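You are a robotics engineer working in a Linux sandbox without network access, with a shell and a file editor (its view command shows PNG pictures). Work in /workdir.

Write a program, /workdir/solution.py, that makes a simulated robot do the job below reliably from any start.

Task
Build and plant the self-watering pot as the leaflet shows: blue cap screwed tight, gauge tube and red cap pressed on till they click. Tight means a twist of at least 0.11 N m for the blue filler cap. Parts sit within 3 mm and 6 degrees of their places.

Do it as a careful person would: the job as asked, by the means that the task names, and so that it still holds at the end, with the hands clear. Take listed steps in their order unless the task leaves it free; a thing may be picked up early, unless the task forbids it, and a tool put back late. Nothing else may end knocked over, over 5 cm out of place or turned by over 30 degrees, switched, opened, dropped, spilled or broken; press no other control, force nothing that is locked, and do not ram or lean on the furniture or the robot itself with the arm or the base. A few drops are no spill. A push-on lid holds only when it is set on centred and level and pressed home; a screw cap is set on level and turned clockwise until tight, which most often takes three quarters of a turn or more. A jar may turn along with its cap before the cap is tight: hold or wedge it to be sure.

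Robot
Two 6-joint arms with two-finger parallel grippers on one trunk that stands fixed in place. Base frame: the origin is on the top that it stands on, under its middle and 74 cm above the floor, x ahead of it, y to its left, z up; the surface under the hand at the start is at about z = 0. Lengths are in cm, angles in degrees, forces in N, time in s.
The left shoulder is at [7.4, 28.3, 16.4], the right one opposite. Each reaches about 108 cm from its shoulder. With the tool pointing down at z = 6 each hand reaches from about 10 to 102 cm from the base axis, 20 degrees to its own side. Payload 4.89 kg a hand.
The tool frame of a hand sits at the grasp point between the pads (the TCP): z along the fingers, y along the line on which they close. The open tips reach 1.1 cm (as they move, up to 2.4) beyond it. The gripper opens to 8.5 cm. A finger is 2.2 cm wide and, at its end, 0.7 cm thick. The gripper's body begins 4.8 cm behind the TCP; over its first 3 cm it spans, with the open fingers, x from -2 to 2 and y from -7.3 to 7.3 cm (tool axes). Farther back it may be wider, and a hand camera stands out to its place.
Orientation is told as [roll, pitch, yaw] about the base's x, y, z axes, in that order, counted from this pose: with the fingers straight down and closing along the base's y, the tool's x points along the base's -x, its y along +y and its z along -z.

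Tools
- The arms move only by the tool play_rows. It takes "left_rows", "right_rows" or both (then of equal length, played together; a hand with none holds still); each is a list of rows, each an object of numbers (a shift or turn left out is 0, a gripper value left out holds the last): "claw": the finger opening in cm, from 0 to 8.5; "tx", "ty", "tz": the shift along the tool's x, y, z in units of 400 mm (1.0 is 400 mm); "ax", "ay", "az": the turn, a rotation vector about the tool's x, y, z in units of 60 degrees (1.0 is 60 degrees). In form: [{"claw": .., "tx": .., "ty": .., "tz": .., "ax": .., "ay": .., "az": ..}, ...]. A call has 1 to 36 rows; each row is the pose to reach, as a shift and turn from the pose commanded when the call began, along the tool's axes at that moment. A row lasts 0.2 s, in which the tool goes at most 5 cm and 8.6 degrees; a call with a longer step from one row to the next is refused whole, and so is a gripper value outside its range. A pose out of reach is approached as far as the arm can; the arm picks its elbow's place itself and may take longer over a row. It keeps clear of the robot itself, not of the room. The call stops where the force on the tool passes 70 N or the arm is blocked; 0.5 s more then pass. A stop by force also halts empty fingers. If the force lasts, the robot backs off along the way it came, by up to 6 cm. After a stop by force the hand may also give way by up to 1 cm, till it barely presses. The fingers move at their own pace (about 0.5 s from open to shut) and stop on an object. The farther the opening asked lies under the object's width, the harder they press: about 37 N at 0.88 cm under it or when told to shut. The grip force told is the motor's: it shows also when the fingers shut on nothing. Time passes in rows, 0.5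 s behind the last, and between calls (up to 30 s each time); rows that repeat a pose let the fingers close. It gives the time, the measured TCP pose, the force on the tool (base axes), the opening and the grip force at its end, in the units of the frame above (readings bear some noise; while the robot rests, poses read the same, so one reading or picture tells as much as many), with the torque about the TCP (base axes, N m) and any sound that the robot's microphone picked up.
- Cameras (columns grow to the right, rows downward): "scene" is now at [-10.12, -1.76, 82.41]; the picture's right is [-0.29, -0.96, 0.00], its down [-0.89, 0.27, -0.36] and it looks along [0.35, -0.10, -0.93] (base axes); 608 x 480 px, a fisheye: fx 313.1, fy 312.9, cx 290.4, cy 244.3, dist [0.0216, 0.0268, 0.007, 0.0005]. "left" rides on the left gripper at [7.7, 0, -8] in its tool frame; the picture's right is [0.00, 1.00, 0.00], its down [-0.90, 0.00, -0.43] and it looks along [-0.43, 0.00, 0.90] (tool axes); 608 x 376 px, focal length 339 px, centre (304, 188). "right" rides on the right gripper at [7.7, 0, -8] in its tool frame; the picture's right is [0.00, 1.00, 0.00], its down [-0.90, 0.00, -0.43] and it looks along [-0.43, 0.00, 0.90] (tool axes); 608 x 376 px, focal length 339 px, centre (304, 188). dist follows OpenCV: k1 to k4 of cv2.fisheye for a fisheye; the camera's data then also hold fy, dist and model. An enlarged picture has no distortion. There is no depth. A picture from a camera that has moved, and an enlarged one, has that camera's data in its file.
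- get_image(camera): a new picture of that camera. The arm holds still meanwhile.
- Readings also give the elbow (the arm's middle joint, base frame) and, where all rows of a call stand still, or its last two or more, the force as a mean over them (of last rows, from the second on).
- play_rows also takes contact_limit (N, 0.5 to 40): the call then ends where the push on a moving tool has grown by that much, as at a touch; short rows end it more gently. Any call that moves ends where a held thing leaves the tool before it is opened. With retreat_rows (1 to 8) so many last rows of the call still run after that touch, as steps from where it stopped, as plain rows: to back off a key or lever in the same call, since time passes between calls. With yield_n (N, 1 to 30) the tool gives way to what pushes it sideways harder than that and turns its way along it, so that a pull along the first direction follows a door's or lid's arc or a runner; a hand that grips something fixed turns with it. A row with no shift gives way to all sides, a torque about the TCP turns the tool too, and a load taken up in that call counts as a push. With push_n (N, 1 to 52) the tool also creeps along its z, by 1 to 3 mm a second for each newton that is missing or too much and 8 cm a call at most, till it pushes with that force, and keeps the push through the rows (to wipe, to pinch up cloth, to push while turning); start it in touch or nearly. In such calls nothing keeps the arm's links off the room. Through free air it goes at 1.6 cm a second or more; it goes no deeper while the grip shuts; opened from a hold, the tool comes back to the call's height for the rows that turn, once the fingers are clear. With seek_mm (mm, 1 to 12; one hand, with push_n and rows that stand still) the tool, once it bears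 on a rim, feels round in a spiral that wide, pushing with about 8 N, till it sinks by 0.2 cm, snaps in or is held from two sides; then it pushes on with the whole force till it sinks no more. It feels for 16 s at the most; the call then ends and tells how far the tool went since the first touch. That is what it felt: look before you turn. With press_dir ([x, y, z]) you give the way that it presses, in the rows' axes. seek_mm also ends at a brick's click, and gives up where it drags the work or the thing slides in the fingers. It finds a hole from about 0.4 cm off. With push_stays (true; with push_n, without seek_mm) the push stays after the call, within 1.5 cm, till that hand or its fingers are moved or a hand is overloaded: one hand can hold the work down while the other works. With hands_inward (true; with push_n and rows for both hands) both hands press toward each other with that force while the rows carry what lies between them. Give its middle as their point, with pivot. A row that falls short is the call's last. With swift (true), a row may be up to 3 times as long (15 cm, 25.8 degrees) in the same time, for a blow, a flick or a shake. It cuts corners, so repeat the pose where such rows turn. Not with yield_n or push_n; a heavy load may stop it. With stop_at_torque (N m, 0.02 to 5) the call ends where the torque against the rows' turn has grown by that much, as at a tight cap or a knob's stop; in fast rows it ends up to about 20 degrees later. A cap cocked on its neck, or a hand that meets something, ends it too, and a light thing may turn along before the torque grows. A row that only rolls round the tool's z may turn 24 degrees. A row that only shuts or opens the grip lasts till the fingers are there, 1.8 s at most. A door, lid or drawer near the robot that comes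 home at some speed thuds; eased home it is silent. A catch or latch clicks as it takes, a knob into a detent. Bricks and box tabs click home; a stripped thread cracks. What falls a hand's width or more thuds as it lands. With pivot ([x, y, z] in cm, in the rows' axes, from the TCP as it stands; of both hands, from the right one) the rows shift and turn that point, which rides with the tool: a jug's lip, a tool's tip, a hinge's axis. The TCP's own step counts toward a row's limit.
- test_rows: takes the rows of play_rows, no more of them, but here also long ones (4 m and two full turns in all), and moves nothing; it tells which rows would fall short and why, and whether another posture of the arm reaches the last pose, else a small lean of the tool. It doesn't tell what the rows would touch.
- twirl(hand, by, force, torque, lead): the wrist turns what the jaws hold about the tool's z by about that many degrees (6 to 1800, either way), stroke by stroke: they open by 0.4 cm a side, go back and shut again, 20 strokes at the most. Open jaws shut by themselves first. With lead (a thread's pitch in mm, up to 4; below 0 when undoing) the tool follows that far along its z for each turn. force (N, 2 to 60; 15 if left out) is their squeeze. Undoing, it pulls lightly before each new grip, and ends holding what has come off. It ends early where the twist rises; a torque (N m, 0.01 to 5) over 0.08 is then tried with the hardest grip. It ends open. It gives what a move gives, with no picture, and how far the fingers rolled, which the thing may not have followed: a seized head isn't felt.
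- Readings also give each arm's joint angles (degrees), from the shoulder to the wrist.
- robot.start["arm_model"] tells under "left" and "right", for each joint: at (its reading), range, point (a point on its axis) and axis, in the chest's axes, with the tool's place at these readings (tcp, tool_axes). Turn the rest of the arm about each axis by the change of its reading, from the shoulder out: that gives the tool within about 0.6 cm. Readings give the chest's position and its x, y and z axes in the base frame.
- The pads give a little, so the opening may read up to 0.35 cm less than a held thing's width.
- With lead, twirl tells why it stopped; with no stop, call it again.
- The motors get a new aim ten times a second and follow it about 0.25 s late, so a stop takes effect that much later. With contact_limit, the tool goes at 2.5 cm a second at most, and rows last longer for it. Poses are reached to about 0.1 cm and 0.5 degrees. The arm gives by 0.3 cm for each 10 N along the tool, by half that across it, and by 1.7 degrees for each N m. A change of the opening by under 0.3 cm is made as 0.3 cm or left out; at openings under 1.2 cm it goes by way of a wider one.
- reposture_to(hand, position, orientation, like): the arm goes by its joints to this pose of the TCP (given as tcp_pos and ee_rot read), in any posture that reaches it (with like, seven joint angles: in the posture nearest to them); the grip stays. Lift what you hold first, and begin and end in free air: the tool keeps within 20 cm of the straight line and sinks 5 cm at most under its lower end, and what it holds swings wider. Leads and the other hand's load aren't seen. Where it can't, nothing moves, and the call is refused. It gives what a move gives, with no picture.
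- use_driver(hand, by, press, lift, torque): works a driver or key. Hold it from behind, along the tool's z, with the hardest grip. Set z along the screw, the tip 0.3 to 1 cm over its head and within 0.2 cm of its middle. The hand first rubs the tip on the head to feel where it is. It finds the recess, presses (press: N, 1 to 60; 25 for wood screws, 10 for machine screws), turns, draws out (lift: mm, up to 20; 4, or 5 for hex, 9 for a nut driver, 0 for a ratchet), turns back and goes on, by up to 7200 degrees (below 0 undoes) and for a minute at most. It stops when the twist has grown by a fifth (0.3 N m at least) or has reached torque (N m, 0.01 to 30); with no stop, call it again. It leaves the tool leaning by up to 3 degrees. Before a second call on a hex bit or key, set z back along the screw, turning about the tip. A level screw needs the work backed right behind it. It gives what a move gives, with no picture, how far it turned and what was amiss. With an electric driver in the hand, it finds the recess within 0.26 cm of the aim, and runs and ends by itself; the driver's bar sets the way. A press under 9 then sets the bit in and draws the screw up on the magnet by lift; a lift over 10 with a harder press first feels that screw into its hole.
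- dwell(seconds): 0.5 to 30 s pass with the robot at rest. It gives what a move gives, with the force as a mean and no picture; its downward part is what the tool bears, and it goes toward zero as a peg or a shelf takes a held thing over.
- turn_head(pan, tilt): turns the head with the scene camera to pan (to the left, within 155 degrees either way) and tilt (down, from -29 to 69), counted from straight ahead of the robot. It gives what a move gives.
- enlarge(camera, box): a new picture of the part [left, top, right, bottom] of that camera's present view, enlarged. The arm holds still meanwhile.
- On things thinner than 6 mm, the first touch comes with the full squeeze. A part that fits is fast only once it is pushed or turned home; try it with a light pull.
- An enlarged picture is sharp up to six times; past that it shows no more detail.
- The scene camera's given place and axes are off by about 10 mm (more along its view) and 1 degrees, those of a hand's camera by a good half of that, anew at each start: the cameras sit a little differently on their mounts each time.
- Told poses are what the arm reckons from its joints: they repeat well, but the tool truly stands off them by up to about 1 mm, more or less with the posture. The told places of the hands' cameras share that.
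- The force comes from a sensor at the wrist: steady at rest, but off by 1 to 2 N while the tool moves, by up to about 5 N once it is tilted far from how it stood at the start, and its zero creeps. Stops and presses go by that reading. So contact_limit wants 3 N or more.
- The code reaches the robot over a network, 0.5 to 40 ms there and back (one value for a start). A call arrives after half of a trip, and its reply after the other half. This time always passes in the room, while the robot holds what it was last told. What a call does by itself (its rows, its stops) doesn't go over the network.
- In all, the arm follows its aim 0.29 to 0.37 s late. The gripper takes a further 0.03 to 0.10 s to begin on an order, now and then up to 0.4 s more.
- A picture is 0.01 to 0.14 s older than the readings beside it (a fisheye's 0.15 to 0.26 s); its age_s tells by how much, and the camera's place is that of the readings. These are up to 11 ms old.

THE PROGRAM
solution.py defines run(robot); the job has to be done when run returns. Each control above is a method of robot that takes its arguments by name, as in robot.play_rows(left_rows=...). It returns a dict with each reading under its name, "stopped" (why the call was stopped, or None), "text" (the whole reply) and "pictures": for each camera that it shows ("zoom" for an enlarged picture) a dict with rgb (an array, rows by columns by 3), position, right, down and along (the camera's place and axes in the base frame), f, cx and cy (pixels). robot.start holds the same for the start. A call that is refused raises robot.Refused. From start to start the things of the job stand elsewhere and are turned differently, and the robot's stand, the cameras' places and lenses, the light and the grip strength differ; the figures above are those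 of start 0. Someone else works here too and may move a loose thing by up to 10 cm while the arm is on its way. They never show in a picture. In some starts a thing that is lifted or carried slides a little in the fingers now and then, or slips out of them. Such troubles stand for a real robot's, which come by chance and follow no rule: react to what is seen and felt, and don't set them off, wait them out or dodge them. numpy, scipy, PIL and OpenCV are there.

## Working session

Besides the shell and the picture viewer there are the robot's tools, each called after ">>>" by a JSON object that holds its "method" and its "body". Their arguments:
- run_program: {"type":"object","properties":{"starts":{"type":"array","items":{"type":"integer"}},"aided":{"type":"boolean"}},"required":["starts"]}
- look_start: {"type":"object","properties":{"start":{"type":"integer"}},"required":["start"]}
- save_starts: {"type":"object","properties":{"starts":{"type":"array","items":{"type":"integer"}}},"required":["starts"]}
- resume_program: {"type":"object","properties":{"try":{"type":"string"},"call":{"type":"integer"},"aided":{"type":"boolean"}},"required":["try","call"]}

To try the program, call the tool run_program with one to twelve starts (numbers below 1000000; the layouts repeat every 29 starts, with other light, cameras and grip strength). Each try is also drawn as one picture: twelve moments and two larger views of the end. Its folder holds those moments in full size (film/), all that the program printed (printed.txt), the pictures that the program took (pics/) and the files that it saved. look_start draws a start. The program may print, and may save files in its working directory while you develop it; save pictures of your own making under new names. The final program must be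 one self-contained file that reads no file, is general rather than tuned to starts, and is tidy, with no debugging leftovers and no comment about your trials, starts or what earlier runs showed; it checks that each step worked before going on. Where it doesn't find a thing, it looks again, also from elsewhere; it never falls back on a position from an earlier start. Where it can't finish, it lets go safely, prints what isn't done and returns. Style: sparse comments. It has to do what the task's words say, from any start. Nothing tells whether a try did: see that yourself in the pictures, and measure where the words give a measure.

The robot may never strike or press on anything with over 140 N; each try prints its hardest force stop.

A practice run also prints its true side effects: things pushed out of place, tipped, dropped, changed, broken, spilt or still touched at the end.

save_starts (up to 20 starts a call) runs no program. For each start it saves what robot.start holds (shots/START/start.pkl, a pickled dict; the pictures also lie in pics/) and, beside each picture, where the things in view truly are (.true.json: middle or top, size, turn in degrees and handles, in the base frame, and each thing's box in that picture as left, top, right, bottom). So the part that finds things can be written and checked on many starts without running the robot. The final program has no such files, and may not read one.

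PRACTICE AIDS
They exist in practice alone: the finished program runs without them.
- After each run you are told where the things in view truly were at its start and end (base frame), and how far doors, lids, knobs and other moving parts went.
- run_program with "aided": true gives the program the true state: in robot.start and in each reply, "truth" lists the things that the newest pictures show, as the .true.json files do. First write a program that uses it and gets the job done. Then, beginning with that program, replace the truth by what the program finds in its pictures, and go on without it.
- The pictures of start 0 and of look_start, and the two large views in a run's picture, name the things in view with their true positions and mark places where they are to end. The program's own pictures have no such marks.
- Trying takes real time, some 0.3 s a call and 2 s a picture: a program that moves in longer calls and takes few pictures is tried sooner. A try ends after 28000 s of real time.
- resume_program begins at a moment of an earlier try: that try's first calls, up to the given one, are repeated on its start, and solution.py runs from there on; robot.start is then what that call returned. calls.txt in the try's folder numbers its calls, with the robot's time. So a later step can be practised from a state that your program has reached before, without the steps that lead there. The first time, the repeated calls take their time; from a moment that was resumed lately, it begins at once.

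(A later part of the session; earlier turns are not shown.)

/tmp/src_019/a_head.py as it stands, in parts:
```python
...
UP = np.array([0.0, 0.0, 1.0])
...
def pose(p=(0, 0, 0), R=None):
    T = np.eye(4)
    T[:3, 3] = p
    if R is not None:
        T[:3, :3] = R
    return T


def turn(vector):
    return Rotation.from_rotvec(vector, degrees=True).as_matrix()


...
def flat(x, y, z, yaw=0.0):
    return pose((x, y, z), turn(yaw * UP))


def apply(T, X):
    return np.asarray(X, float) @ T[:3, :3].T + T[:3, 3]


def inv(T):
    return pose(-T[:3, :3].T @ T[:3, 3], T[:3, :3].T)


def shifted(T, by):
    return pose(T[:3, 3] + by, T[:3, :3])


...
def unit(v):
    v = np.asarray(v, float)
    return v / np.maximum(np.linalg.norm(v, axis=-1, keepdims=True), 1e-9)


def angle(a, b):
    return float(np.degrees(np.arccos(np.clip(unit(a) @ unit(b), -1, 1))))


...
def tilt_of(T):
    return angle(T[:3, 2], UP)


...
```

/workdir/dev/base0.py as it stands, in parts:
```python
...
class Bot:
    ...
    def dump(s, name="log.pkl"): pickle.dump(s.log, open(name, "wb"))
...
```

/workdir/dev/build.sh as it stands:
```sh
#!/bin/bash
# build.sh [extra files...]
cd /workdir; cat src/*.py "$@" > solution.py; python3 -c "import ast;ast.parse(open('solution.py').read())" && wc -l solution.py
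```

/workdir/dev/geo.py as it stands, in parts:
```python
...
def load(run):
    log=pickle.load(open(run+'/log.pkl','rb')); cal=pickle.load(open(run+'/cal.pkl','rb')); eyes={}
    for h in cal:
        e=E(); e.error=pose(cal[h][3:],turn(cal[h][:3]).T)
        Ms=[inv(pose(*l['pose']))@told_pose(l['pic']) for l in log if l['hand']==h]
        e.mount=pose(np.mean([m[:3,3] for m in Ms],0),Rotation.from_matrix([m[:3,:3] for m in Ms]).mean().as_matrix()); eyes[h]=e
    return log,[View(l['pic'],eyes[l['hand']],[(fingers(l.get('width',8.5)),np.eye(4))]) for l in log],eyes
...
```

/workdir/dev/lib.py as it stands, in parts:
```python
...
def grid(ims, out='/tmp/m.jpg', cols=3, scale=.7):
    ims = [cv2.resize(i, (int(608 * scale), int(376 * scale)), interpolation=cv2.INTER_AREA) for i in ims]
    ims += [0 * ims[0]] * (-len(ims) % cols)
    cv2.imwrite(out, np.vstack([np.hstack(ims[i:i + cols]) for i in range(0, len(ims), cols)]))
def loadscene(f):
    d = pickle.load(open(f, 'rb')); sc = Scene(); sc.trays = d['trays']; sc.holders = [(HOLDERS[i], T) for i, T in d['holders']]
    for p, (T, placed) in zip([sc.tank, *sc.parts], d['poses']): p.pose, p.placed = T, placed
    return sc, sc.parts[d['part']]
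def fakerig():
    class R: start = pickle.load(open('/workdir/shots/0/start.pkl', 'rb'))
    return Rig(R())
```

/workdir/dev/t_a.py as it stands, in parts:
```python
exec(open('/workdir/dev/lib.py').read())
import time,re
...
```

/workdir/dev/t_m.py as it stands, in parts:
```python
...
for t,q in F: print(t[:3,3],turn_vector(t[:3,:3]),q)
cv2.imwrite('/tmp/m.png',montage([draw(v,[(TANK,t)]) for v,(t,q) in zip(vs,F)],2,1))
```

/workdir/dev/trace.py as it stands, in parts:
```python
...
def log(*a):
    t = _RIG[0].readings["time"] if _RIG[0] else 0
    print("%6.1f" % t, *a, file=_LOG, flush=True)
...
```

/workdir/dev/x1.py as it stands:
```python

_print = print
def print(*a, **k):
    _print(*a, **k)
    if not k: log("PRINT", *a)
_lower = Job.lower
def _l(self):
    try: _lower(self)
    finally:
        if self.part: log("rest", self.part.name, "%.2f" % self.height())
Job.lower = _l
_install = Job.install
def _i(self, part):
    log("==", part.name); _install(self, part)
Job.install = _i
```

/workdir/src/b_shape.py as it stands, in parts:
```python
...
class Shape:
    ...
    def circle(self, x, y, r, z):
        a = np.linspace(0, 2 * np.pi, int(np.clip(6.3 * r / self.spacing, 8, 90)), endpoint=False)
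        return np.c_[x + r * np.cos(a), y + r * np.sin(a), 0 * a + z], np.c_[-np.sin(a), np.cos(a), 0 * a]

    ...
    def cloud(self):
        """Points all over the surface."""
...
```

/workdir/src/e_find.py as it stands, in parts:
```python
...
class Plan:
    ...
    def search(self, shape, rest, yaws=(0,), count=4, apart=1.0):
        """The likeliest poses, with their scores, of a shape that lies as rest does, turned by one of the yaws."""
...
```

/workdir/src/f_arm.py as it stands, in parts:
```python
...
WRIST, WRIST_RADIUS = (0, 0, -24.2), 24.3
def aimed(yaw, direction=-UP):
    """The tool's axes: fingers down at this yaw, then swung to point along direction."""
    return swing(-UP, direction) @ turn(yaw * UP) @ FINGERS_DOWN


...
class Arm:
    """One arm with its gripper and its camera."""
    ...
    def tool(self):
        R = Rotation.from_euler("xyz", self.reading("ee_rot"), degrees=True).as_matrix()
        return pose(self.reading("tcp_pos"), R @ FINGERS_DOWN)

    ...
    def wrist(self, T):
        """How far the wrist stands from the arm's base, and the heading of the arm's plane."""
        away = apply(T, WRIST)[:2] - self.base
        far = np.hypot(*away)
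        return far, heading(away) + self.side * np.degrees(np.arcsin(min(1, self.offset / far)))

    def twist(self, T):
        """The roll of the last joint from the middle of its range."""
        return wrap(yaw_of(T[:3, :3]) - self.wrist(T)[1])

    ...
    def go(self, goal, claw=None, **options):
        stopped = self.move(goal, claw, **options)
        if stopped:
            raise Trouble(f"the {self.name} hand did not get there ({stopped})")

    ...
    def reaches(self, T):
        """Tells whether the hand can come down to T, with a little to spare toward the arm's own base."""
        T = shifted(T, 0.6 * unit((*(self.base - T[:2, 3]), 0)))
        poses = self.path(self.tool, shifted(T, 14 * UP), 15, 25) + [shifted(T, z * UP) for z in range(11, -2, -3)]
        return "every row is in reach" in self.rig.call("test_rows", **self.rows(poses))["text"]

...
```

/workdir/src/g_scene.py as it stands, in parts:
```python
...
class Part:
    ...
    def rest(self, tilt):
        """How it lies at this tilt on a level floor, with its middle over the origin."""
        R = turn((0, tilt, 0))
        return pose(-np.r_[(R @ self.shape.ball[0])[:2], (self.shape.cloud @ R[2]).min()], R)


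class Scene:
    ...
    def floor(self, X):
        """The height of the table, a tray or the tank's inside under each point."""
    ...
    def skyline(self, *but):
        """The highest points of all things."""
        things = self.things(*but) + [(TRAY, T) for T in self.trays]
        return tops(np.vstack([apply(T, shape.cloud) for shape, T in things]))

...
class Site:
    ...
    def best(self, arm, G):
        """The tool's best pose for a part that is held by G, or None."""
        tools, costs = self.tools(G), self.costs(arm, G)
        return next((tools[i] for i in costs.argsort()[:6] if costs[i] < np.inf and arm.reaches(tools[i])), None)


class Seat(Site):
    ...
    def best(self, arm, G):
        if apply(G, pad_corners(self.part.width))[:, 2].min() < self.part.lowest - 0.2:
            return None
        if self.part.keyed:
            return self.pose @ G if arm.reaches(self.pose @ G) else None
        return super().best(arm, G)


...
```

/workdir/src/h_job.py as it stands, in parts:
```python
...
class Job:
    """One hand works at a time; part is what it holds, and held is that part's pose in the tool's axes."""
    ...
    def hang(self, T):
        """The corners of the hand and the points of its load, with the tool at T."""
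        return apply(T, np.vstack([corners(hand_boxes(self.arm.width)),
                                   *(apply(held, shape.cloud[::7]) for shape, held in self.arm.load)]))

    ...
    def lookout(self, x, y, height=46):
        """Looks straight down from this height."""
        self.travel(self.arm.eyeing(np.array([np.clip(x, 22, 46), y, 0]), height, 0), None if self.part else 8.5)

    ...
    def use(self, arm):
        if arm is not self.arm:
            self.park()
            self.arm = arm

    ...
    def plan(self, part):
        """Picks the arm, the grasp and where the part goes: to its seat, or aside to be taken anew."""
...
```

>>> {"method": "run_program", "body": {"starts": [20001,21003,13041], "aided": true}}

```text
start 20001: the program ran to its end; ended at 157 s after 113 calls; force stops 0; side effects: none; picture: runs/022_start20001/film.png
truly, at the start (base frame, cm): pot tank middle [39.7, 0.2, 2.8], turned 131.0 degrees; grey deck middle [39.9, 29.0, 2.1], turned 41.0 degrees; green strainer middle [30.6, -32.9, 2.1], turned 98.0 degrees; black inner pot middle [40.3, -21.1, 2.6], turned -92.0 degrees; baby alocasia middle [39.2, -31.1, 4.5], turned -92.0 degrees; blue filler cap middle [26.9, -8.7, 1.2], turned 103.0 degrees; red gauge cap middle [26.2, -25.0, 1.1], turned 9.0 degrees; self-watering pot leaflet middle [60.5, 3.0, 13.3], turned -90.0 degrees; tube plug middle [54.3, -57.0, 0.7], turned 90.0 degrees; blue planter tray middle [35.0, 32.0, 0.8], turned -90.0 degrees; teal planter tray middle [34.1, -25.9, 0.8], turned -92.0 degrees; tube plug middle [54.3, -58.9, 0.7], turned 90.0 degrees; tube plug middle [54.3, -60.8, 0.7], turned 90.0 degrees
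truly, at the end (base frame, cm): pot tank middle [39.7, 0.2, 2.8], turned 131.0 degrees; clay wick middle [42.4, -2.8, 2.2], turned -167.0 degrees; grey deck middle [39.9, 29.0, 2.1], turned 41.0 degrees; green strainer middle [30.6, -32.9, 2.1], turned 98.0 degrees; black inner pot middle [40.3, -21.1, 2.6], turned -92.0 degrees; baby alocasia middle [39.2, -31.1, 4.5], turned -92.0 degrees; blue filler cap middle [26.9, -8.7, 1.2], turned 103.0 degrees; red gauge cap middle [26.2, -25.0, 1.1], turned 9.0 degrees
wick: slipped
OK

start 21003: the program ran to its end; ended at 236 s after 157 calls; force stops 0; side effects: none; picture: runs/022_start21003/film.png
truly, at the start (base frame, cm): pot tank middle [25.5, 0.8, 2.8], turned 130.0 degrees; grey deck middle [37.5, 27.0, 2.1], turned 96.0 degrees; green strainer middle [24.6, -20.5, 2.1], turned 80.0 degrees; black inner pot middle [34.4, -19.8, 2.6], turned -88.0 degrees; baby alocasia middle [34.0, -29.8, 4.5], turned -88.0 degrees; blue filler cap middle [27.0, -29.4, 1.6], turned -167.0 degrees; red gauge cap middle [27.0, -25.0, 1.1], turned -98.0 degrees; self-watering pot leaflet middle [56.0, 4.8, 13.3], turned -89.0 degrees; teal planter tray middle [28.5, -25.0, 0.8], turned -88.0 degrees; blue planter tray middle [30.0, 32.0, 0.8], turned -90.0 degrees
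truly, at the end (base frame, cm): pot tank middle [25.5, 0.8, 2.8], turned 130.0 degrees; clay wick middle [28.1, -2.3, 2.2], turned -156.0 degrees; yellow float middle [22.1, 0.4, 4.6], turned -167.0 degrees; grey deck middle [37.5, 27.0, 2.1], turned 96.0 degrees; green strainer middle [24.6, -20.5, 2.1], turned 80.0 degrees; black inner pot middle [34.4, -19.8, 2.6], turned -88.0 degrees; baby alocasia middle [34.0, -29.8, 4.5], turned -88.0 degrees; blue filler cap middle [27.0, -29.4, 1.6], turned -167.0 degrees; clear gauge tube middle [23.0, 25.4, 2.9], turned -90.0 degrees; red gauge cap middle [27.0, -25.0, 1.1], turned -98.0 degrees
float: slipped
float: the left hand did not get there (stopped in row 6 (left hand): the held thing left the tool; the commanded pose is now the measured one)
OK

start 13041: the program ran to its end; ended at 293 s after 209 calls; force stops 0; side effects: none; picture: runs/022_start13041/film.png
truly, at the start (base frame, cm): pot tank middle [39.7, 0.2, 2.8], turned 131.0 degrees; grey deck middle [39.9, 29.0, 2.1], turned 41.0 degrees; green strainer middle [30.6, -32.9, 2.1], turned 98.0 degrees; black inner pot middle [40.3, -21.1, 2.6], turned -92.0 degrees; baby alocasia middle [39.2, -31.1, 4.5], turned -92.0 degrees; blue filler cap middle [26.9, -8.7, 1.2], turned 103.0 degrees; red gauge cap middle [26.2, -25.0, 1.1], turned 9.0 degrees; self-watering pot leaflet middle [60.5, 3.0, 13.3], turned -90.0 degrees; blue planter tray middle [35.0, 32.0, 0.8], turned -90.0 degrees; tube plug middle [54.3, -57.0, 0.7], turned 90.0 degrees; tube plug middle [54.3, -58.9, 0.7], turned 90.0 degrees; teal planter tray middle [34.1, -25.9, 0.8], turned -92.0 degrees
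truly, at the end (base frame, cm): pot tank middle [39.7, 0.2, 2.8], turned 131.0 degrees; clay wick middle [42.4, -2.8, 2.2], turned -169.0 degrees; grey deck middle [39.7, 0.2, 5.5], turned 131.0 degrees; green strainer middle [37.8, 5.5, 5.6], turned 135.0 degrees; black inner pot middle [40.3, -21.1, 2.6], turned -92.0 degrees; baby alocasia middle [39.2, -31.1, 4.5], turned -92.0 degrees; blue filler cap middle [26.9, -8.7, 1.2], turned 103.0 degrees; red gauge cap middle [26.2, -25.0, 1.1], turned 9.0 degrees
strainer: the strainer is not where it was
OK
```

```bash
cd /workdir && grep -hv "every row is in reach" runs/022_start*/tests.txt | cut -c1-420 | head -5; cat > dev/x5.py <<'E'

def run(robot):
    job = Job(robot); rg = np.random.default_rng(int(re.findall(r"start(\d+)", _os.getcwd())[-1])); out = []
    for arm in job.rig.arms: arm.go(shifted(arm.tool, (37 - arm.tool[2, 3]) * UP))
    job.use(job.rig.arms[0]); job.use(job.rig.arms[1]); arm = job.arm; job.lookout(32, -26, 34)
    while len(out) < 500:
        d = turn(rg.uniform(0, 360) * UP) @ turn((0, rg.uniform(0, 68), 0)) @ -UP
        T = pose((rg.uniform(16, 48), rg.uniform(-50, 46), rg.uniform(2, 6)), aimed(rg.uniform(-180, 180), d))
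        if arm.wrist(T)[0] < 21 or abs(arm.twist(T)) > 165 or job.hang(T)[:, 2].min() < -1: continue
        try: out.append((T, arm.reaches(T)))
        except Trouble as t: log(t)
    _pickle.dump(out, open("reach.pkl", "wb"))
E
dev/build.sh dev/trace.py dev/x1.py dev/x5.py
```

```text
1552 solution.py
```

>>> {"method": "run_program", "body": {"starts": [0,1], "aided": true}}

```text
start 0: the program ran to its end; ended at 18 s after 505 calls; force stops 0; side effects: none; picture: runs/023_start0/film.png
truly, at the start (base frame, cm): pot tank middle [39.6, 7.2, 2.8], turned 155.0 degrees; yellow float middle [28.0, 32.0, 4.2], turned -90.0 degrees; grey deck middle [39.5, 25.2, 2.1], turned -97.0 degrees; green strainer middle [25.6, -31.2, 2.1], turned 73.0 degrees; black inner pot middle [40.5, -21.9, 2.6], turned -92.0 degrees; baby alocasia middle [39.5, -31.8, 4.5], turned -92.0 degrees; blue filler cap middle [24.3, -9.6, 1.2], turned -23.0 degrees; clear gauge tube middle [28.0, 25.5, 2.9], turned -90.0 degrees; red gauge cap middle [34.3, -21.1, 1.1], turned -79.0 degrees; self-watering pot leaflet middle [61.3, -2.1, 13.3], turned -88.0 degrees; teal planter tray middle [34.3, -26.7, 0.8], turned -92.0 degrees; blue planter tray middle [35.0, 32.0, 0.8], turned -90.0 degrees
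truly, at the end (base frame, cm): pot tank middle [39.6, 7.2, 2.8], turned 155.0 degrees; yellow float middle [28.0, 32.0, 4.2], turned -90.0 degrees; grey deck middle [39.5, 25.2, 2.1], turned -97.0 degrees; green strainer middle [25.6, -31.2, 2.1], turned 73.0 degrees; black inner pot middle [40.5, -21.9, 2.6], turned -92.0 degrees; baby alocasia middle [39.5, -31.8, 4.5], turned -92.0 degrees; blue filler cap middle [24.3, -9.6, 1.2], turned -23.0 degrees; clear gauge tube middle [28.0, 25.5, 2.9], turned -90.0 degrees; red gauge cap middle [34.3, -21.1, 1.1], turned -79.0 degrees; teal planter tray middle [34.3, -26.7, 0.8], turned -92.0 degrees; self-watering pot leaflet middle [61.3, -2.1, 13.3], turned -88.0 degrees; drip tube middle [26.5, -57.0, 0.2]; drip tube middle [26.5, -58.9, 0.2]; drip tube middle [26.5, -60.8, 0.2]; drip tube middle [26.5, -62.7, 0.2]

start 1: the program ran to its end; ended at 17 s after 505 calls; force stops 0; side effects: none; picture: runs/023_start1/film.png
truly, at the start (base frame, cm): pot tank middle [29.4, -0.5, 2.8], turned -120.0 degrees; yellow float middle [23.0, 32.0, 4.2], turned -90.0 degrees; grey deck middle [34.9, 24.9, 2.1], turned 40.0 degrees; green strainer middle [28.5, -39.4, 1.7], turned -143.0 degrees; black inner pot middle [36.0, -21.0, 2.6], turned -90.0 degrees; baby alocasia middle [35.3, -31.0, 4.5], turned -90.0 degrees; clear gauge tube middle [23.0, 25.5, 2.9], turned -90.0 degrees; red gauge cap middle [29.9, -22.9, 1.1], turned 128.0 degrees; self-watering pot leaflet middle [55.5, 3.0, 13.3], turned -90.0 degrees; tube plug middle [49.3, -57.0, 0.7], turned 90.0 degrees; tube plug middle [49.3, -58.9, 0.7], turned 90.0 degrees; teal planter tray middle [30.0, -26.0, 0.8], turned -90.0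 degrees; tube plug middle [49.3, -60.8, 0.7], turned 90.0 degrees; tube plug middle [49.3, -62.7, 0.7], turned 90.0 degrees; blue planter tray middle [30.0, 32.0, 0.8], turned -90.0 degrees
truly, at the end (base frame, cm): pot tank middle [29.4, -0.5, 2.8], turned -120.0 degrees; grey deck middle [34.9, 24.9, 2.1], turned 40.0 degrees; green strainer middle [28.5, -39.4, 1.7], turned -143.0 degrees; black inner pot middle [36.0, -21.0, 2.6], turned -90.0 degrees; baby alocasia middle [35.3, -31.0, 4.5], turned -90.0 degrees; blue filler cap middle [20.2, -42.9, 1.2], turned -124.0 degrees; clear gauge tube middle [23.0, 25.5, 2.9], turned -90.0 degrees; red gauge cap middle [29.9, -22.9, 1.1], turned 128.0 degrees; teal planter tray middle [30.0, -26.0, 0.8], turned -90.0 degrees; self-watering pot leaflet middle [55.5, 3.0, 13.3], turned -90.0 degrees; drip tube middle [21.5, -57.0, 0.2]; drip tube middle [21.5, -58.9, 0.2]; drip tube middle [21.5, -60.8, 0.2]
```

```bash
cd /workdir && cat runs/023_start*/tests.txt > /tmp/tests.txt; grep -c "every row is in reach" /tmp/tests.txt; grep -v "every row is in reach" /tmp/tests.txt | head -2 | cut -c1-420; python3 - <<'E'
exec(open('/workdir/dev/lib.py').read())
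import re, collections
from PIL import Image, ImageDraw
D=[d for s in (0,1) for d in pickle.load(open(f'/workdir/runs/023_start{s}/reach.pkl','rb'))]
L=open('/tmp/tests.txt').read().splitlines(); arm=fakerig().arms[1]
why=collections.Counter()
im=np.full((520,1300,3),255,np.uint8)
for (T,ok),l in zip(D,L):
    n=int(re.search(r' n(\d+)',l).group(1)); rows=[int(r) for r in re.findall(r'row (\d+)',l)]
    kind='ok' if ok else ('way' if rows and max(rows)<=n-6 else 'end')+(' body' if 'body' in l else ' other')
    why[kind]+=1; c={'ok':(0,170,0),'way body':(255,150,0),'way other':(255,0,255),'end body':(0,0,255),'end other':(0,0,0)}[kind]
    far,hd=arm.wrist(T); lean=angle(T[:3,2],-UP); w=apply(T,WRIST)
    out=unit((*(w[:2]-arm.base),0)); rad=np.degrees(np.arcsin(T[:3,2]@out)); side=np.degrees(np.arcsin(T[:3,2]@np.cross(UP,out)))
    cv2.circle(im,(int(250-w[1]*3.3),int(400-w[0]*5)),3,c,-1)
    cv2.circle(im,(int(500+(far-20)*5),int(260-rad*3.5)),3,c,-1)
    cv2.circle(im,(int(930+(far-20)*5),int(260-side*3.5)),3,c,-1)
for x in (500,930):
    for f in range(20,90,10): cv2.putText(im,str(f),(x+(f-20)*5-8,515),0,.4,(0,0,0),1)
cv2.circle(im,(int(250+42*3.3),370),8,(0,0,0),1); cv2.circle(im,(250,400),8,(0,0,0),1)
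print(why); cv2.imwrite('/tmp/m.png',im)
E
```

```text
688
13.5 right [33.2 39.3  4.3] dir [ 0.6   0.47 -0.65] far 71.0 twist 112 n17 right hand would fall short: row 11, 12, 13, 14, 15, 16, 17 (row 11: the arm would meet the other arm; short by 2.4 cm and 351.0 degrees; no clear posture reaches the last pose from here; it does with the tool turned by [-3.0, 13.0, 7.0] degrees about the base axes)
13.5 right [20.2 18.7  3.2] dir [ 0.17  0.41 -0.9 ] far 51.8 twist -132 n12 right hand would fall short: row 8, 9, 10, 11, 12 (row 8: the arm would meet the other arm; short by 0.8 cm and 0.0 degrees; no clear posture reaches the last pose from here; it does with the tool turned by [5.0, 12.0, 7.0] degrees about the base axes)
Counter({'ok': 688, 'way other': 199, 'end body': 58, 'end other': 35, 'way body': 20})
```

View /tmp/m.png

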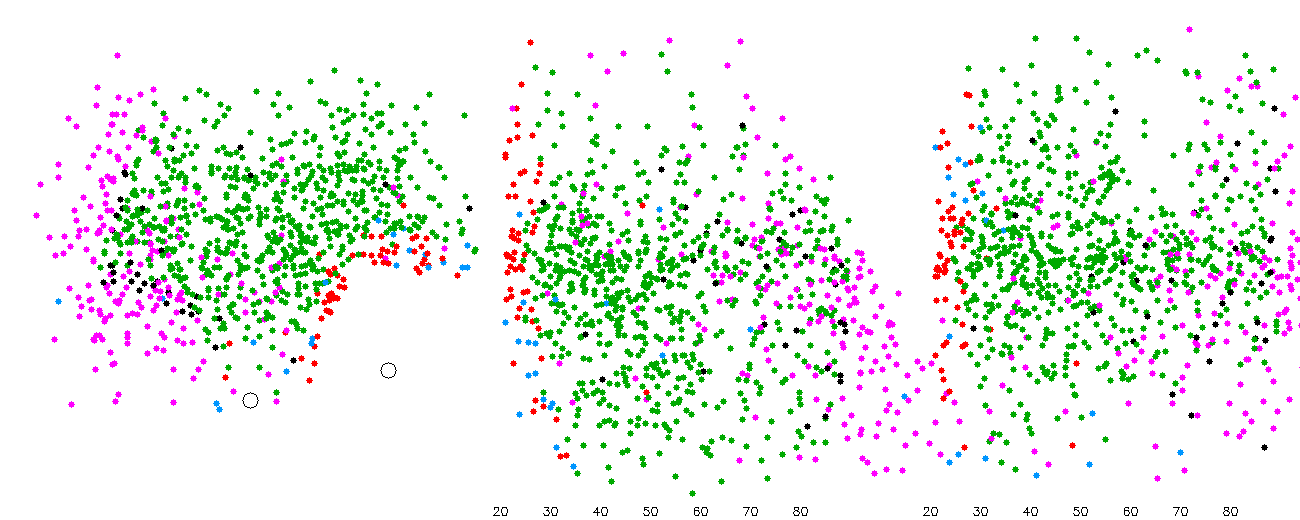

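```bash
cd /workdir && ls runs/022_start*/ov/scene_*; cat > dev/t_plan.py <<'E'
exec(open('/workdir/dev/lib.py').read())
import time, collections
rig=fakerig()
def reaches(self,T):
    far=self.wrist(T)[0]; w=apply(T,WRIST); lean=angle(T[:3,2],-UP)
    return far>(24.2 if lean<5 else 27) and w[1]*self.side>-40 and np.hypot(w[0],w[1])>13
Arm.reaches=reaches
class J(Job):
    def __init__(s,sc): s.rig,s.scene,s.arm=rig,sc,rig.arms[0]
    def use(s,a): s.arm=a
idx=int(sys.argv[2]); rg=np.random.default_rng(int(sys.argv[4]) if len(sys.argv)>4 else 0); res=collections.Counter(); ims=[]; t0=time.time()
for k in range(int(sys.argv[3])):
    sc,_=loadscene(sys.argv[1]); part=sc.parts[idx]; p0=part.pose[:3,3].copy(); tilt=part.tilts[0]
    while True:
        a=rg.uniform(0,6.28); p=p0+rg.uniform(2,11)*np.array([np.cos(a),np.sin(a),0]); T=flat(*p[:2],float(sc.floor(p)),rg.uniform(0,360))@part.rest(tilt)
        X=apply(T,part.shape.cloud[::5]); sky=sc.skyline(part)
        if np.ptp(sc.floor(X))==0 and sc.floor(p)<.5 and np.linalg.norm(X[:,None,:2]-sky[:,:2],axis=2).min()>.15: break
    part.pose=T; steps=[]; job=J(sc)
    for _ in range(3):
        try: src,G,tgt=job.plan(part)
        except Trouble: steps.append('X'); break
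        if isinstance(tgt,Seat): steps.append('seat'); break
        part.pose=tgt.best(job.arm,G)@inv(G); steps.append(job.arm.name[0]+'%.0f'%tilt_of(part.pose))
        if tilt_of(part.pose)<5: break
    res[' '.join(steps)]+=1
    if steps[-1]=='X' or len(steps)==3:
        im=np.full((376,608,3),255,np.uint8); f=lambda X:(np.c_[304-(X[:,1]-p[1])*16,188-(X[:,0]-p[0])*16]).astype(int)
        for q,z in zip(f(sky),sky[:,2]): cv2.circle(im,tuple(map(int,q)),1,(int(max(0,200-z*30)),)*3,-1)
        for q in f(apply(T,part.shape.cloud)): cv2.circle(im,tuple(map(int,q)),1,(0,0,255),-1)
        cv2.putText(im,'%s %s'%(p[:2].round(),steps),(4,25),0,.8,(255,0,0),2); ims.append(im)
print(part.name,dict(res),'%.0fs'%(time.time()-t0))
if ims: grid(ims[:12],'/tmp/p%d.jpg'%idx,4,.5)
E
(python3 dev/t_plan.py $(ls runs/022_start13041/ov/scene_* | head -1) 0 16 & python3 dev/t_plan.py $(ls runs/022_start13041/ov/scene_* | sed -n 4p) 3 24; wait)
```

```text
runs/022_start13041/ov/scene_0070.pkl
runs/022_start13041/ov/scene_0110.pkl
runs/022_start13041/ov/scene_0149.pkl
runs/022_start13041/ov/scene_0232.pkl
runs/022_start13041/ov/scene_0242.pkl
runs/022_start20001/ov/scene_0071.pkl
runs/022_start20001/ov/scene_0111.pkl
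runs/022_start21003/ov/scene_0072.pkl
runs/022_start21003/ov/scene_0117.pkl
runs/022_start21003/ov/scene_0154.pkl
runs/022_start21003/ov/scene_0191.pkl
strainer {'r0': 15, 'X': 3, 'l0': 5, 'r83 l0': 1} 75s
wick {'r90 l0': 1, 'l0': 4, 'l90 l0': 3, 'l90 r0': 4, 'X': 2, 'r0': 2} 152s
```

```bash
cd /workdir; wc -l src/*.py; cat src/a_head.py src/b_shape.py src/c_kit.py
```

```text
   91 src/a_head.py
  120 src/b_shape.py
   68 src/c_kit.py
  160 src/d_view.py
   97 src/e_find.py
  155 src/f_arm.py
  280 src/g_scene.py
  470 src/h_job.py
 1441 total
"""Builds and plants the self-watering pot. Lengths are in cm, angles in degrees, poses are 4x4 matrices."""
import re
from copy import copy
from dataclasses import dataclass
from functools import cached_property

import cv2
import numpy as np
from scipy.ndimage import gaussian_filter1d
from scipy.optimize import least_squares
from scipy.spatial.transform import Rotation

UP = np.array([0.0, 0.0, 1.0])
FINGERS_DOWN = np.diag([-1.0, 1.0, -1.0])
TIGHT = 0.2  # N m on the filler cap: the 0.11 asked for, with a margin for the wrist sensor


class Trouble(Exception):
    """A step did not work out."""


# ---------------------------------------------------------------- poses

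def pose(p=(0, 0, 0), R=None):
    T = np.eye(4)
    T[:3, 3] = p
    if R is not None:
        T[:3, :3] = R
    return T


def turn(vector):
    return Rotation.from_rotvec(vector, degrees=True).as_matrix()


def turn_vector(R):
    return Rotation.from_matrix(R).as_rotvec(degrees=True)


def flat(x, y, z, yaw=0.0):
    return pose((x, y, z), turn(yaw * UP))


def apply(T, X):
    return np.asarray(X, float) @ T[:3, :3].T + T[:3, 3]


def inv(T):
    return pose(-T[:3, :3].T @ T[:3, 3], T[:3, :3].T)


def shifted(T, by):
    return pose(T[:3, 3] + by, T[:3, :3])


def nudged(T, d):
    return pose(T[:3, 3] + d[:3], turn(d[3:]) @ T[:3, :3])


def unit(v):
    v = np.asarray(v, float)
    return v / np.maximum(np.linalg.norm(v, axis=-1, keepdims=True), 1e-9)


def angle(a, b):
    return float(np.degrees(np.arccos(np.clip(unit(a) @ unit(b), -1, 1))))


def swing(a, b):
    """The shortest turn that takes direction a to direction b."""
    return turn(unit(np.cross(a, b)) * angle(a, b))


def heading(v):
    return float(np.degrees(np.arctan2(v[1], v[0])))


def tilt_of(T):
    return angle(T[:3, 2], UP)


def wrap(a):
    return (a + 180) % 360 - 180


def gap(A, B):
    return float(np.linalg.norm(A[:3, 3] - B[:3, 3]))


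def turn_gap(A, B):
    return float(np.linalg.norm(turn_vector(A[:3, :3].T @ B[:3, :3])))


# ---------------------------------------------------------------- shapes

class Shape:
    """Turned bodies (x, y, outline of (r, z) from the foot outward and up) and boxes, with their visible edges.

    paint is the colour (see tint) that the shape has between two heights.
    """
    CELL = 0.02

    def __init__(self, lathes=(), boxes=(), lines=(), rings=(), skin=(), spacing=0.1, clear=False, paint=None):
        self.lathes = [(np.array([x, y]), np.array(outline, float)) for x, y, outline in lathes]
        self.boxes = [(np.array(lo, float), np.array(hi, float)) for lo, hi in boxes]
        self.lines, self.skin, self.spacing, self.clear, self.paint = lines, skin, spacing, clear, paint
        creases = [(*centre, *b) for centre, outline in self.lathes
                   for a, b, c in zip(np.roll(outline, 1, 0), outline, np.roll(outline, -1, 0))
                   if b[0] > 0.05 and angle(b - a, c - b) > 20]
        parts = [self.circle(*c) for c in [*creases, *rings]] + [self.line(a, b) for a, b in lines]
        self.points, self.tangents = (np.vstack([p[i] for p in parts] or [np.zeros((0, 3))]) for i in (0, 1))
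        self.sections = [self.section(outline) for _, outline in self.lathes]

    def circle(self, x, y, r, z):
        a = np.linspace(0, 2 * np.pi, int(np.clip(6.3 * r / self.spacing, 8, 90)), endpoint=False)
        return np.c_[x + r * np.cos(a), y + r * np.sin(a), 0 * a + z], np.c_[-np.sin(a), np.cos(a), 0 * a]

    def line(self, a, b):
        a, b = np.array(a, float), np.array(b, float)
        n = max(1, int(np.linalg.norm(b - a) / self.spacing))
        return a + np.outer((np.arange(n) + 0.5) / n, b - a), np.tile(unit(b - a), (n, 1))

    def section(self, outline):
        cells = np.round((outline + (0, 0.2 - outline[:, 1].min())) / self.CELL).astype(np.int32)
        grid = np.zeros(cells.max(0)[::-1] + 10, np.uint8)
        cv2.fillPoly(grid, [cells], 1)
        return cv2.erode(grid, np.ones((3, 3), np.uint8)) > 0

    @cached_property
    def cloud(self):
        """Points all over the surface."""
        parts = [self.points, *self.skin]
        for centre, outline in self.lathes:
            for a, b in zip(outline, np.roll(outline, -1, 0)):
                parts += [self.circle(*centre, r, z)[0] for r, z in between(a, b, 0.2) if r > 0.05]
        for lo, hi in self.boxes:
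            grid = np.stack(np.meshgrid(*(between(a, b, 0.25) for a, b in zip(lo, hi))), -1).reshape(-1, 3)
            parts.append(grid[((grid == lo) | (grid == hi)).any(1) & ~self.contains(grid)])
        return np.vstack(parts)

    @cached_property
    def ball(self):
        """The middle and the radius of a ball around the shape."""
        middle = (self.cloud.min(0) + self.cloud.max(0)) / 2
        return middle, float(np.linalg.norm(self.cloud - middle, axis=1).max())

    def painted(self, eye, count=200):
        """Points of the painted part that can be seen from eye."""
        X = self.cloud[(self.cloud[:, 2] >= self.paint[1]) & (self.cloud[:, 2] <= self.paint[2])]
        X = np.random.default_rng(0).permutation(X)[:3 * count]
        return X[~self.hides(X, eye)][:count]

    def edges(self, eye):
        """Points and directions of the creases and of the outline seen from eye."""
        parts = [(self.points, self.tangents)]
        for centre, outline in self.lathes:
            away = eye[:2] - centre
            for (r0, z0), (r1, z1) in zip(outline, outline[1:]):
                if z1 - z0 < 0.25 or r0 < 0.05:
                    continue
                c = (r0 + (r1 - r0) / (z1 - z0) * (eye[2] - z0)) / max(np.hypot(*away), 1e-6)
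                for a in np.arctan2(away[1], away[0]) + np.arccos(c) * np.array([1, -1]) if abs(c) < 1 else ():
                    out = np.array([np.cos(a), np.sin(a)])
                    parts.append(self.line((*(centre + r0 * out), z0), (*(centre + r1 * out), z1)))
        return np.vstack([p[0] for p in parts]), np.vstack([p[1] for p in parts])

    def contains(self, X):
        inside = np.zeros(X.shape[:-1], bool)
        for (centre, outline), grid in zip(self.lathes, self.sections):
            r = np.hypot(X[..., 0] - centre[0], X[..., 1] - centre[1]) / self.CELL + 0.5
            z = (X[..., 2] + 0.2 - outline[:, 1].min()) / self.CELL + 0.5
            near = (r < grid.shape[1]) & (z >= 0) & (z < grid.shape[0])
            inside[near] |= grid[z[near].astype(int), r[near].astype(int)]
        for lo, hi in self.boxes:
            within = True
            for i in range(3):
                within = within & (X[..., i] > lo[i] + 0.03) & (X[..., i] < hi[i] - 0.03)
            inside |= within
        return inside

    def hides(self, X, eye):
        steps = np.r_[np.arange(0.06, 1.5, 0.07), np.arange(1.5, 6, 0.14), np.arange(6, 18, 0.3)]
        return self.contains((X[:, None] + unit(eye - X)[:, None] * steps[:, None]).astype(np.float32)).any(1)


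def between(a, b, step):
    return np.linspace(a, b, int(np.linalg.norm(np.subtract(b, a)) / step) + 2)


def tip_depth(width):
    """How far the finger tips reach beyond the TCP at this opening."""
    return float(np.sqrt(5.75 ** 2 - (width / 2 - 0.55) ** 2) - 3.3)


def hand_boxes(width):
    """The half of the hand at positive y, from the pad to the wrist, as corners in the tool's axes."""
    y, tip = width / 2, tip_depth(width)
    return np.array([((-1.1, y, tip - 3.8), (1.1, y + 0.75, tip)),
                     ((-0.8, y + 0.7, tip - 4.2), (0.8, y + 1.35, tip - 0.65)),
                     ((-1.5, y + 0.2, tip - 5), (1.5, y + 1.7, tip - 3.7)),
                     ((-1.9, 0.7 * y, -9.5), (1.9, y + 3.4, tip - 4.2)),
                     ((-1.9, y, -9.5), (1.9, min(7.5, y + 4.7), tip - 5.2)),
                     ((-1.9, 0, -10), (1.9, 7.5, -4.8)),
                     ((-5.6, 0, -16), (3.9, 3.9, -8.2)),
                     ((3.8, 0, -12.6), (10, 1.5, -8)),
                     ((-8, 0, -30), (8, 8, -16))])


def fingers(width):
    boxes = hand_boxes(width)[:5] + np.array([[-0.08], [0.08]])
    return Shape(boxes=[*boxes, *np.sort(boxes * (1, -1, 1), axis=1)])


# ---------------------------------------------------------------- the kit

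def turned(outline, **more):
    return Shape([(0, 0, outline)], **more)


def rectangle(x, y, z):
    corners = [(x, y, z), (-x, y, z), (-x, -y, z), (x, -y, z)]
    return list(zip(corners, corners[1:] + corners[:1]))


def walls(outer, inner, top):
    (X, Y), (x, y) = outer, inner
    return [((-X, -Y, 0), (X, -y, top)), ((-X, y, 0), (X, Y, top)), ((-X, -Y, 0), (-x, Y, top)), ((x, -Y, 0), (X, Y, top))]


def leaf(stalk, tip, half):
    stalk, rib = np.array(stalk), np.subtract(tip, stalk)
    rim = [(0, 0.3), (0.1, 0.77), (0.3, 1), (0.5, 0.98), (0.75, 0.71), (1, 0)]
    sides = [[stalk + t * rib + w * s * unit(np.cross(rib, UP)) for t, w in rim] for s in (half, -half)]
    return [(stalk + 0.1 * rib, tip)] + [piece for side in sides for piece in zip(side, side[1:])]


WHITE, YELLOW, GREY, BLACK = (0, -0.02, 5.4), (0.2, -0.8, 4.9), (-0.03, 0.04, 4.6), (0, 0, 4.2)
GREEN, BLUE, RED = (-0.4, -0.46, 4.75), (-0.36, 0.48, 4.6), (0.9, -0.1, 4.6)
WOOD, LEAF = (0.22, -0.38, 5.0), (-0.1, -0.18, 4.2)

TANK_RIM, TANK_FLOOR, DECK_TOP, TRAY_FLOOR = 5.6, 0.8, 5.1, 0.4
POT_AT, GAUGE_AT, FILLER_AT = (-4.0, 0.0), (2.0, 2.8), (5.2, -2.0)
TANK_SOCKETS = [(*POT_AT, [(0.95, 0.8), (0.95, 1.7), (0.69, 1.7), (0.55, 1.52), (0.55, 0.8)]),
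                (*GAUGE_AT, [(1.29, 0.8), (1.29, 1.8), (1.02, 1.8), (0.89, 1.55), (0.89, 0.8)])]
TANK_WALLS = (walls((8.5, 5.25), (7.9, 4.65), 5.4) + walls((8.5, 5.25), (8.1, 4.85), TANK_RIM)
              + [((x - 0.5, y - 0.5, 0), (x + 0.5, y + 0.5, 4.5)) for (x, y, _), _ in rectangle(7.4, 4.15, 0)])
TANK_LINES = (rectangle(8.5, 5.25, TANK_RIM) + rectangle(8.1, 4.85, TANK_RIM) + rectangle(7.9, 4.65, 5.4)
              + [(a, (*a[:2], 0.4)) for a, _ in rectangle(8.5, 5.25, TANK_RIM)])
DECK_COLLARS = [(*POT_AT, [(2.9, 0), (2.9, 1.1), (2.66, 1.1), (2.54, 0.98), (2.54, -0.5)]),
                (*GAUGE_AT, [(0.63, 0), (0.63, 0.8), (0.5, 0.95), (0.36, 0.95), (0.36, -0.5)]),
                (*FILLER_AT, [(1.13, 0), (1.13, 1.2), (0.86, 1.2), (0.76, 1.1), (0.76, -0.5)])]
FILLER_NECK = (*FILLER_AT, [(1.13, 0), (1.13, 1.2), (1.08, 1.2), (1.08, 2.1), (0.62, 2.1), (0.62, 0)])
DECK_PLATE = [((-7.8, -4.55, -0.5), (7.8, 4.55, 0))]
LEAVES = [((0, -0.05, 7.41), (-0.63, -3.52, 6.14), 1.12), ((0, -0.1, 8.17), (0.7, 4.14, 6.59), 1.4)]

TANK = Shape(TANK_SOCKETS, TANK_WALLS, TANK_LINES, spacing=0.25)
SOCKETS = Shape(TANK_SOCKETS, TANK_WALLS)
DECK = Shape(DECK_COLLARS, DECK_PLATE, rectangle(7.8, 4.55, 0) + rectangle(7.8, 4.55, -0.5), spacing=0.25,
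             paint=(GREY, -0.5, 1.2))
COLLARS = Shape(DECK_COLLARS, DECK_PLATE)
WICK = turned([(0, 0), (0.41, 0), (0.5, 0.13), (0.5, 2.67), (0.41, 2.8), (0, 2.8)], spacing=0.07, paint=(WHITE, 0, 2.8))
FLOAT = turned([(0, 0), (0.7, 0), (0.8, 0.15), (0.8, 2.25), (0.71, 2.4), (0.165, 2.4), (0.165, 7.2), (0.08, 7.5), (0, 7.5)],
               paint=(YELLOW, 0, 2.4))
STRAINER = turned([(0, 0), (0.62, 0), (0.7, 0.1), (0.7, 2.4), (1.08, 2.4), (1.08, 3.3), (0.62, 3.3), (0.62, 2.4), (0, 2.4)],
                  paint=(GREEN, 2.5, 3.3))
BLUE_CAP = turned([(1.17, 0), (1.49, 0), (1.49, 2.14), (1.35, 2.3), (0, 2.3), (0, 2.05), (1.17, 2.05)], paint=(BLUE, 0, 2.3))
TUBE = turned([(0.92, 0), (0.92, 4.88), (0.84, 5.0), (0.67, 5.0), (0.67, 0)], clear=True,
              rings=[(0, 0, 0.92, 2.97), (0, 0, 0.92, 3.79)])
RED_CAP = turned([(0.95, 0), (1.22, 0), (1.22, 1.2), (1.05, 1.4), (0, 1.4), (0, 0.8), (0.95, 0.8)], paint=(RED, 0, 1.4))
POT = turned([(0.56, 0), (2.1, 0), (2.47, 3.1), (2.8, 3.1), (2.8, 4.3), (2.26, 4.3), (2.15, 4.2), (1.82, 0.5), (0.56, 0.5)],
             spacing=0.2, paint=(BLACK, 0, 4.3))
PLANT = turned([(0, 0), (1.71, 0), (2.05, 2.7), (2.05, 4.85), (1.9, 5.05), (0, 5.05)], spacing=0.2, paint=(LEAF, 5.2, 9),
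               lines=[line for blade in LEAVES for line in leaf(*blade)],
               skin=[between(*line, 0.2) for stalk, tip, half in LEAVES for share in (0.25, 0.5, 0.75)
                     for line in leaf(stalk, tip, share * half)[1:]])
TRAY = Shape(lines=rectangle(14.5, 12.5, 1.6) + rectangle(14.2, 12.2, 1.6), spacing=0.3)
HOLDERS = [turned([(bore + 0.62, 0), (bore + 0.62, h), (bore + 0.1, h), (bore, h - 0.1), (bore, 0)], paint=(WOOD, h, h))
           for bore, h in ((0.58, 0.9), (0.78, 1.0), (0.88, 1.0), (0.98, 1.2))]
TABLE = np.array([(8.0, -62.0), (66.0, 62.0)])
```

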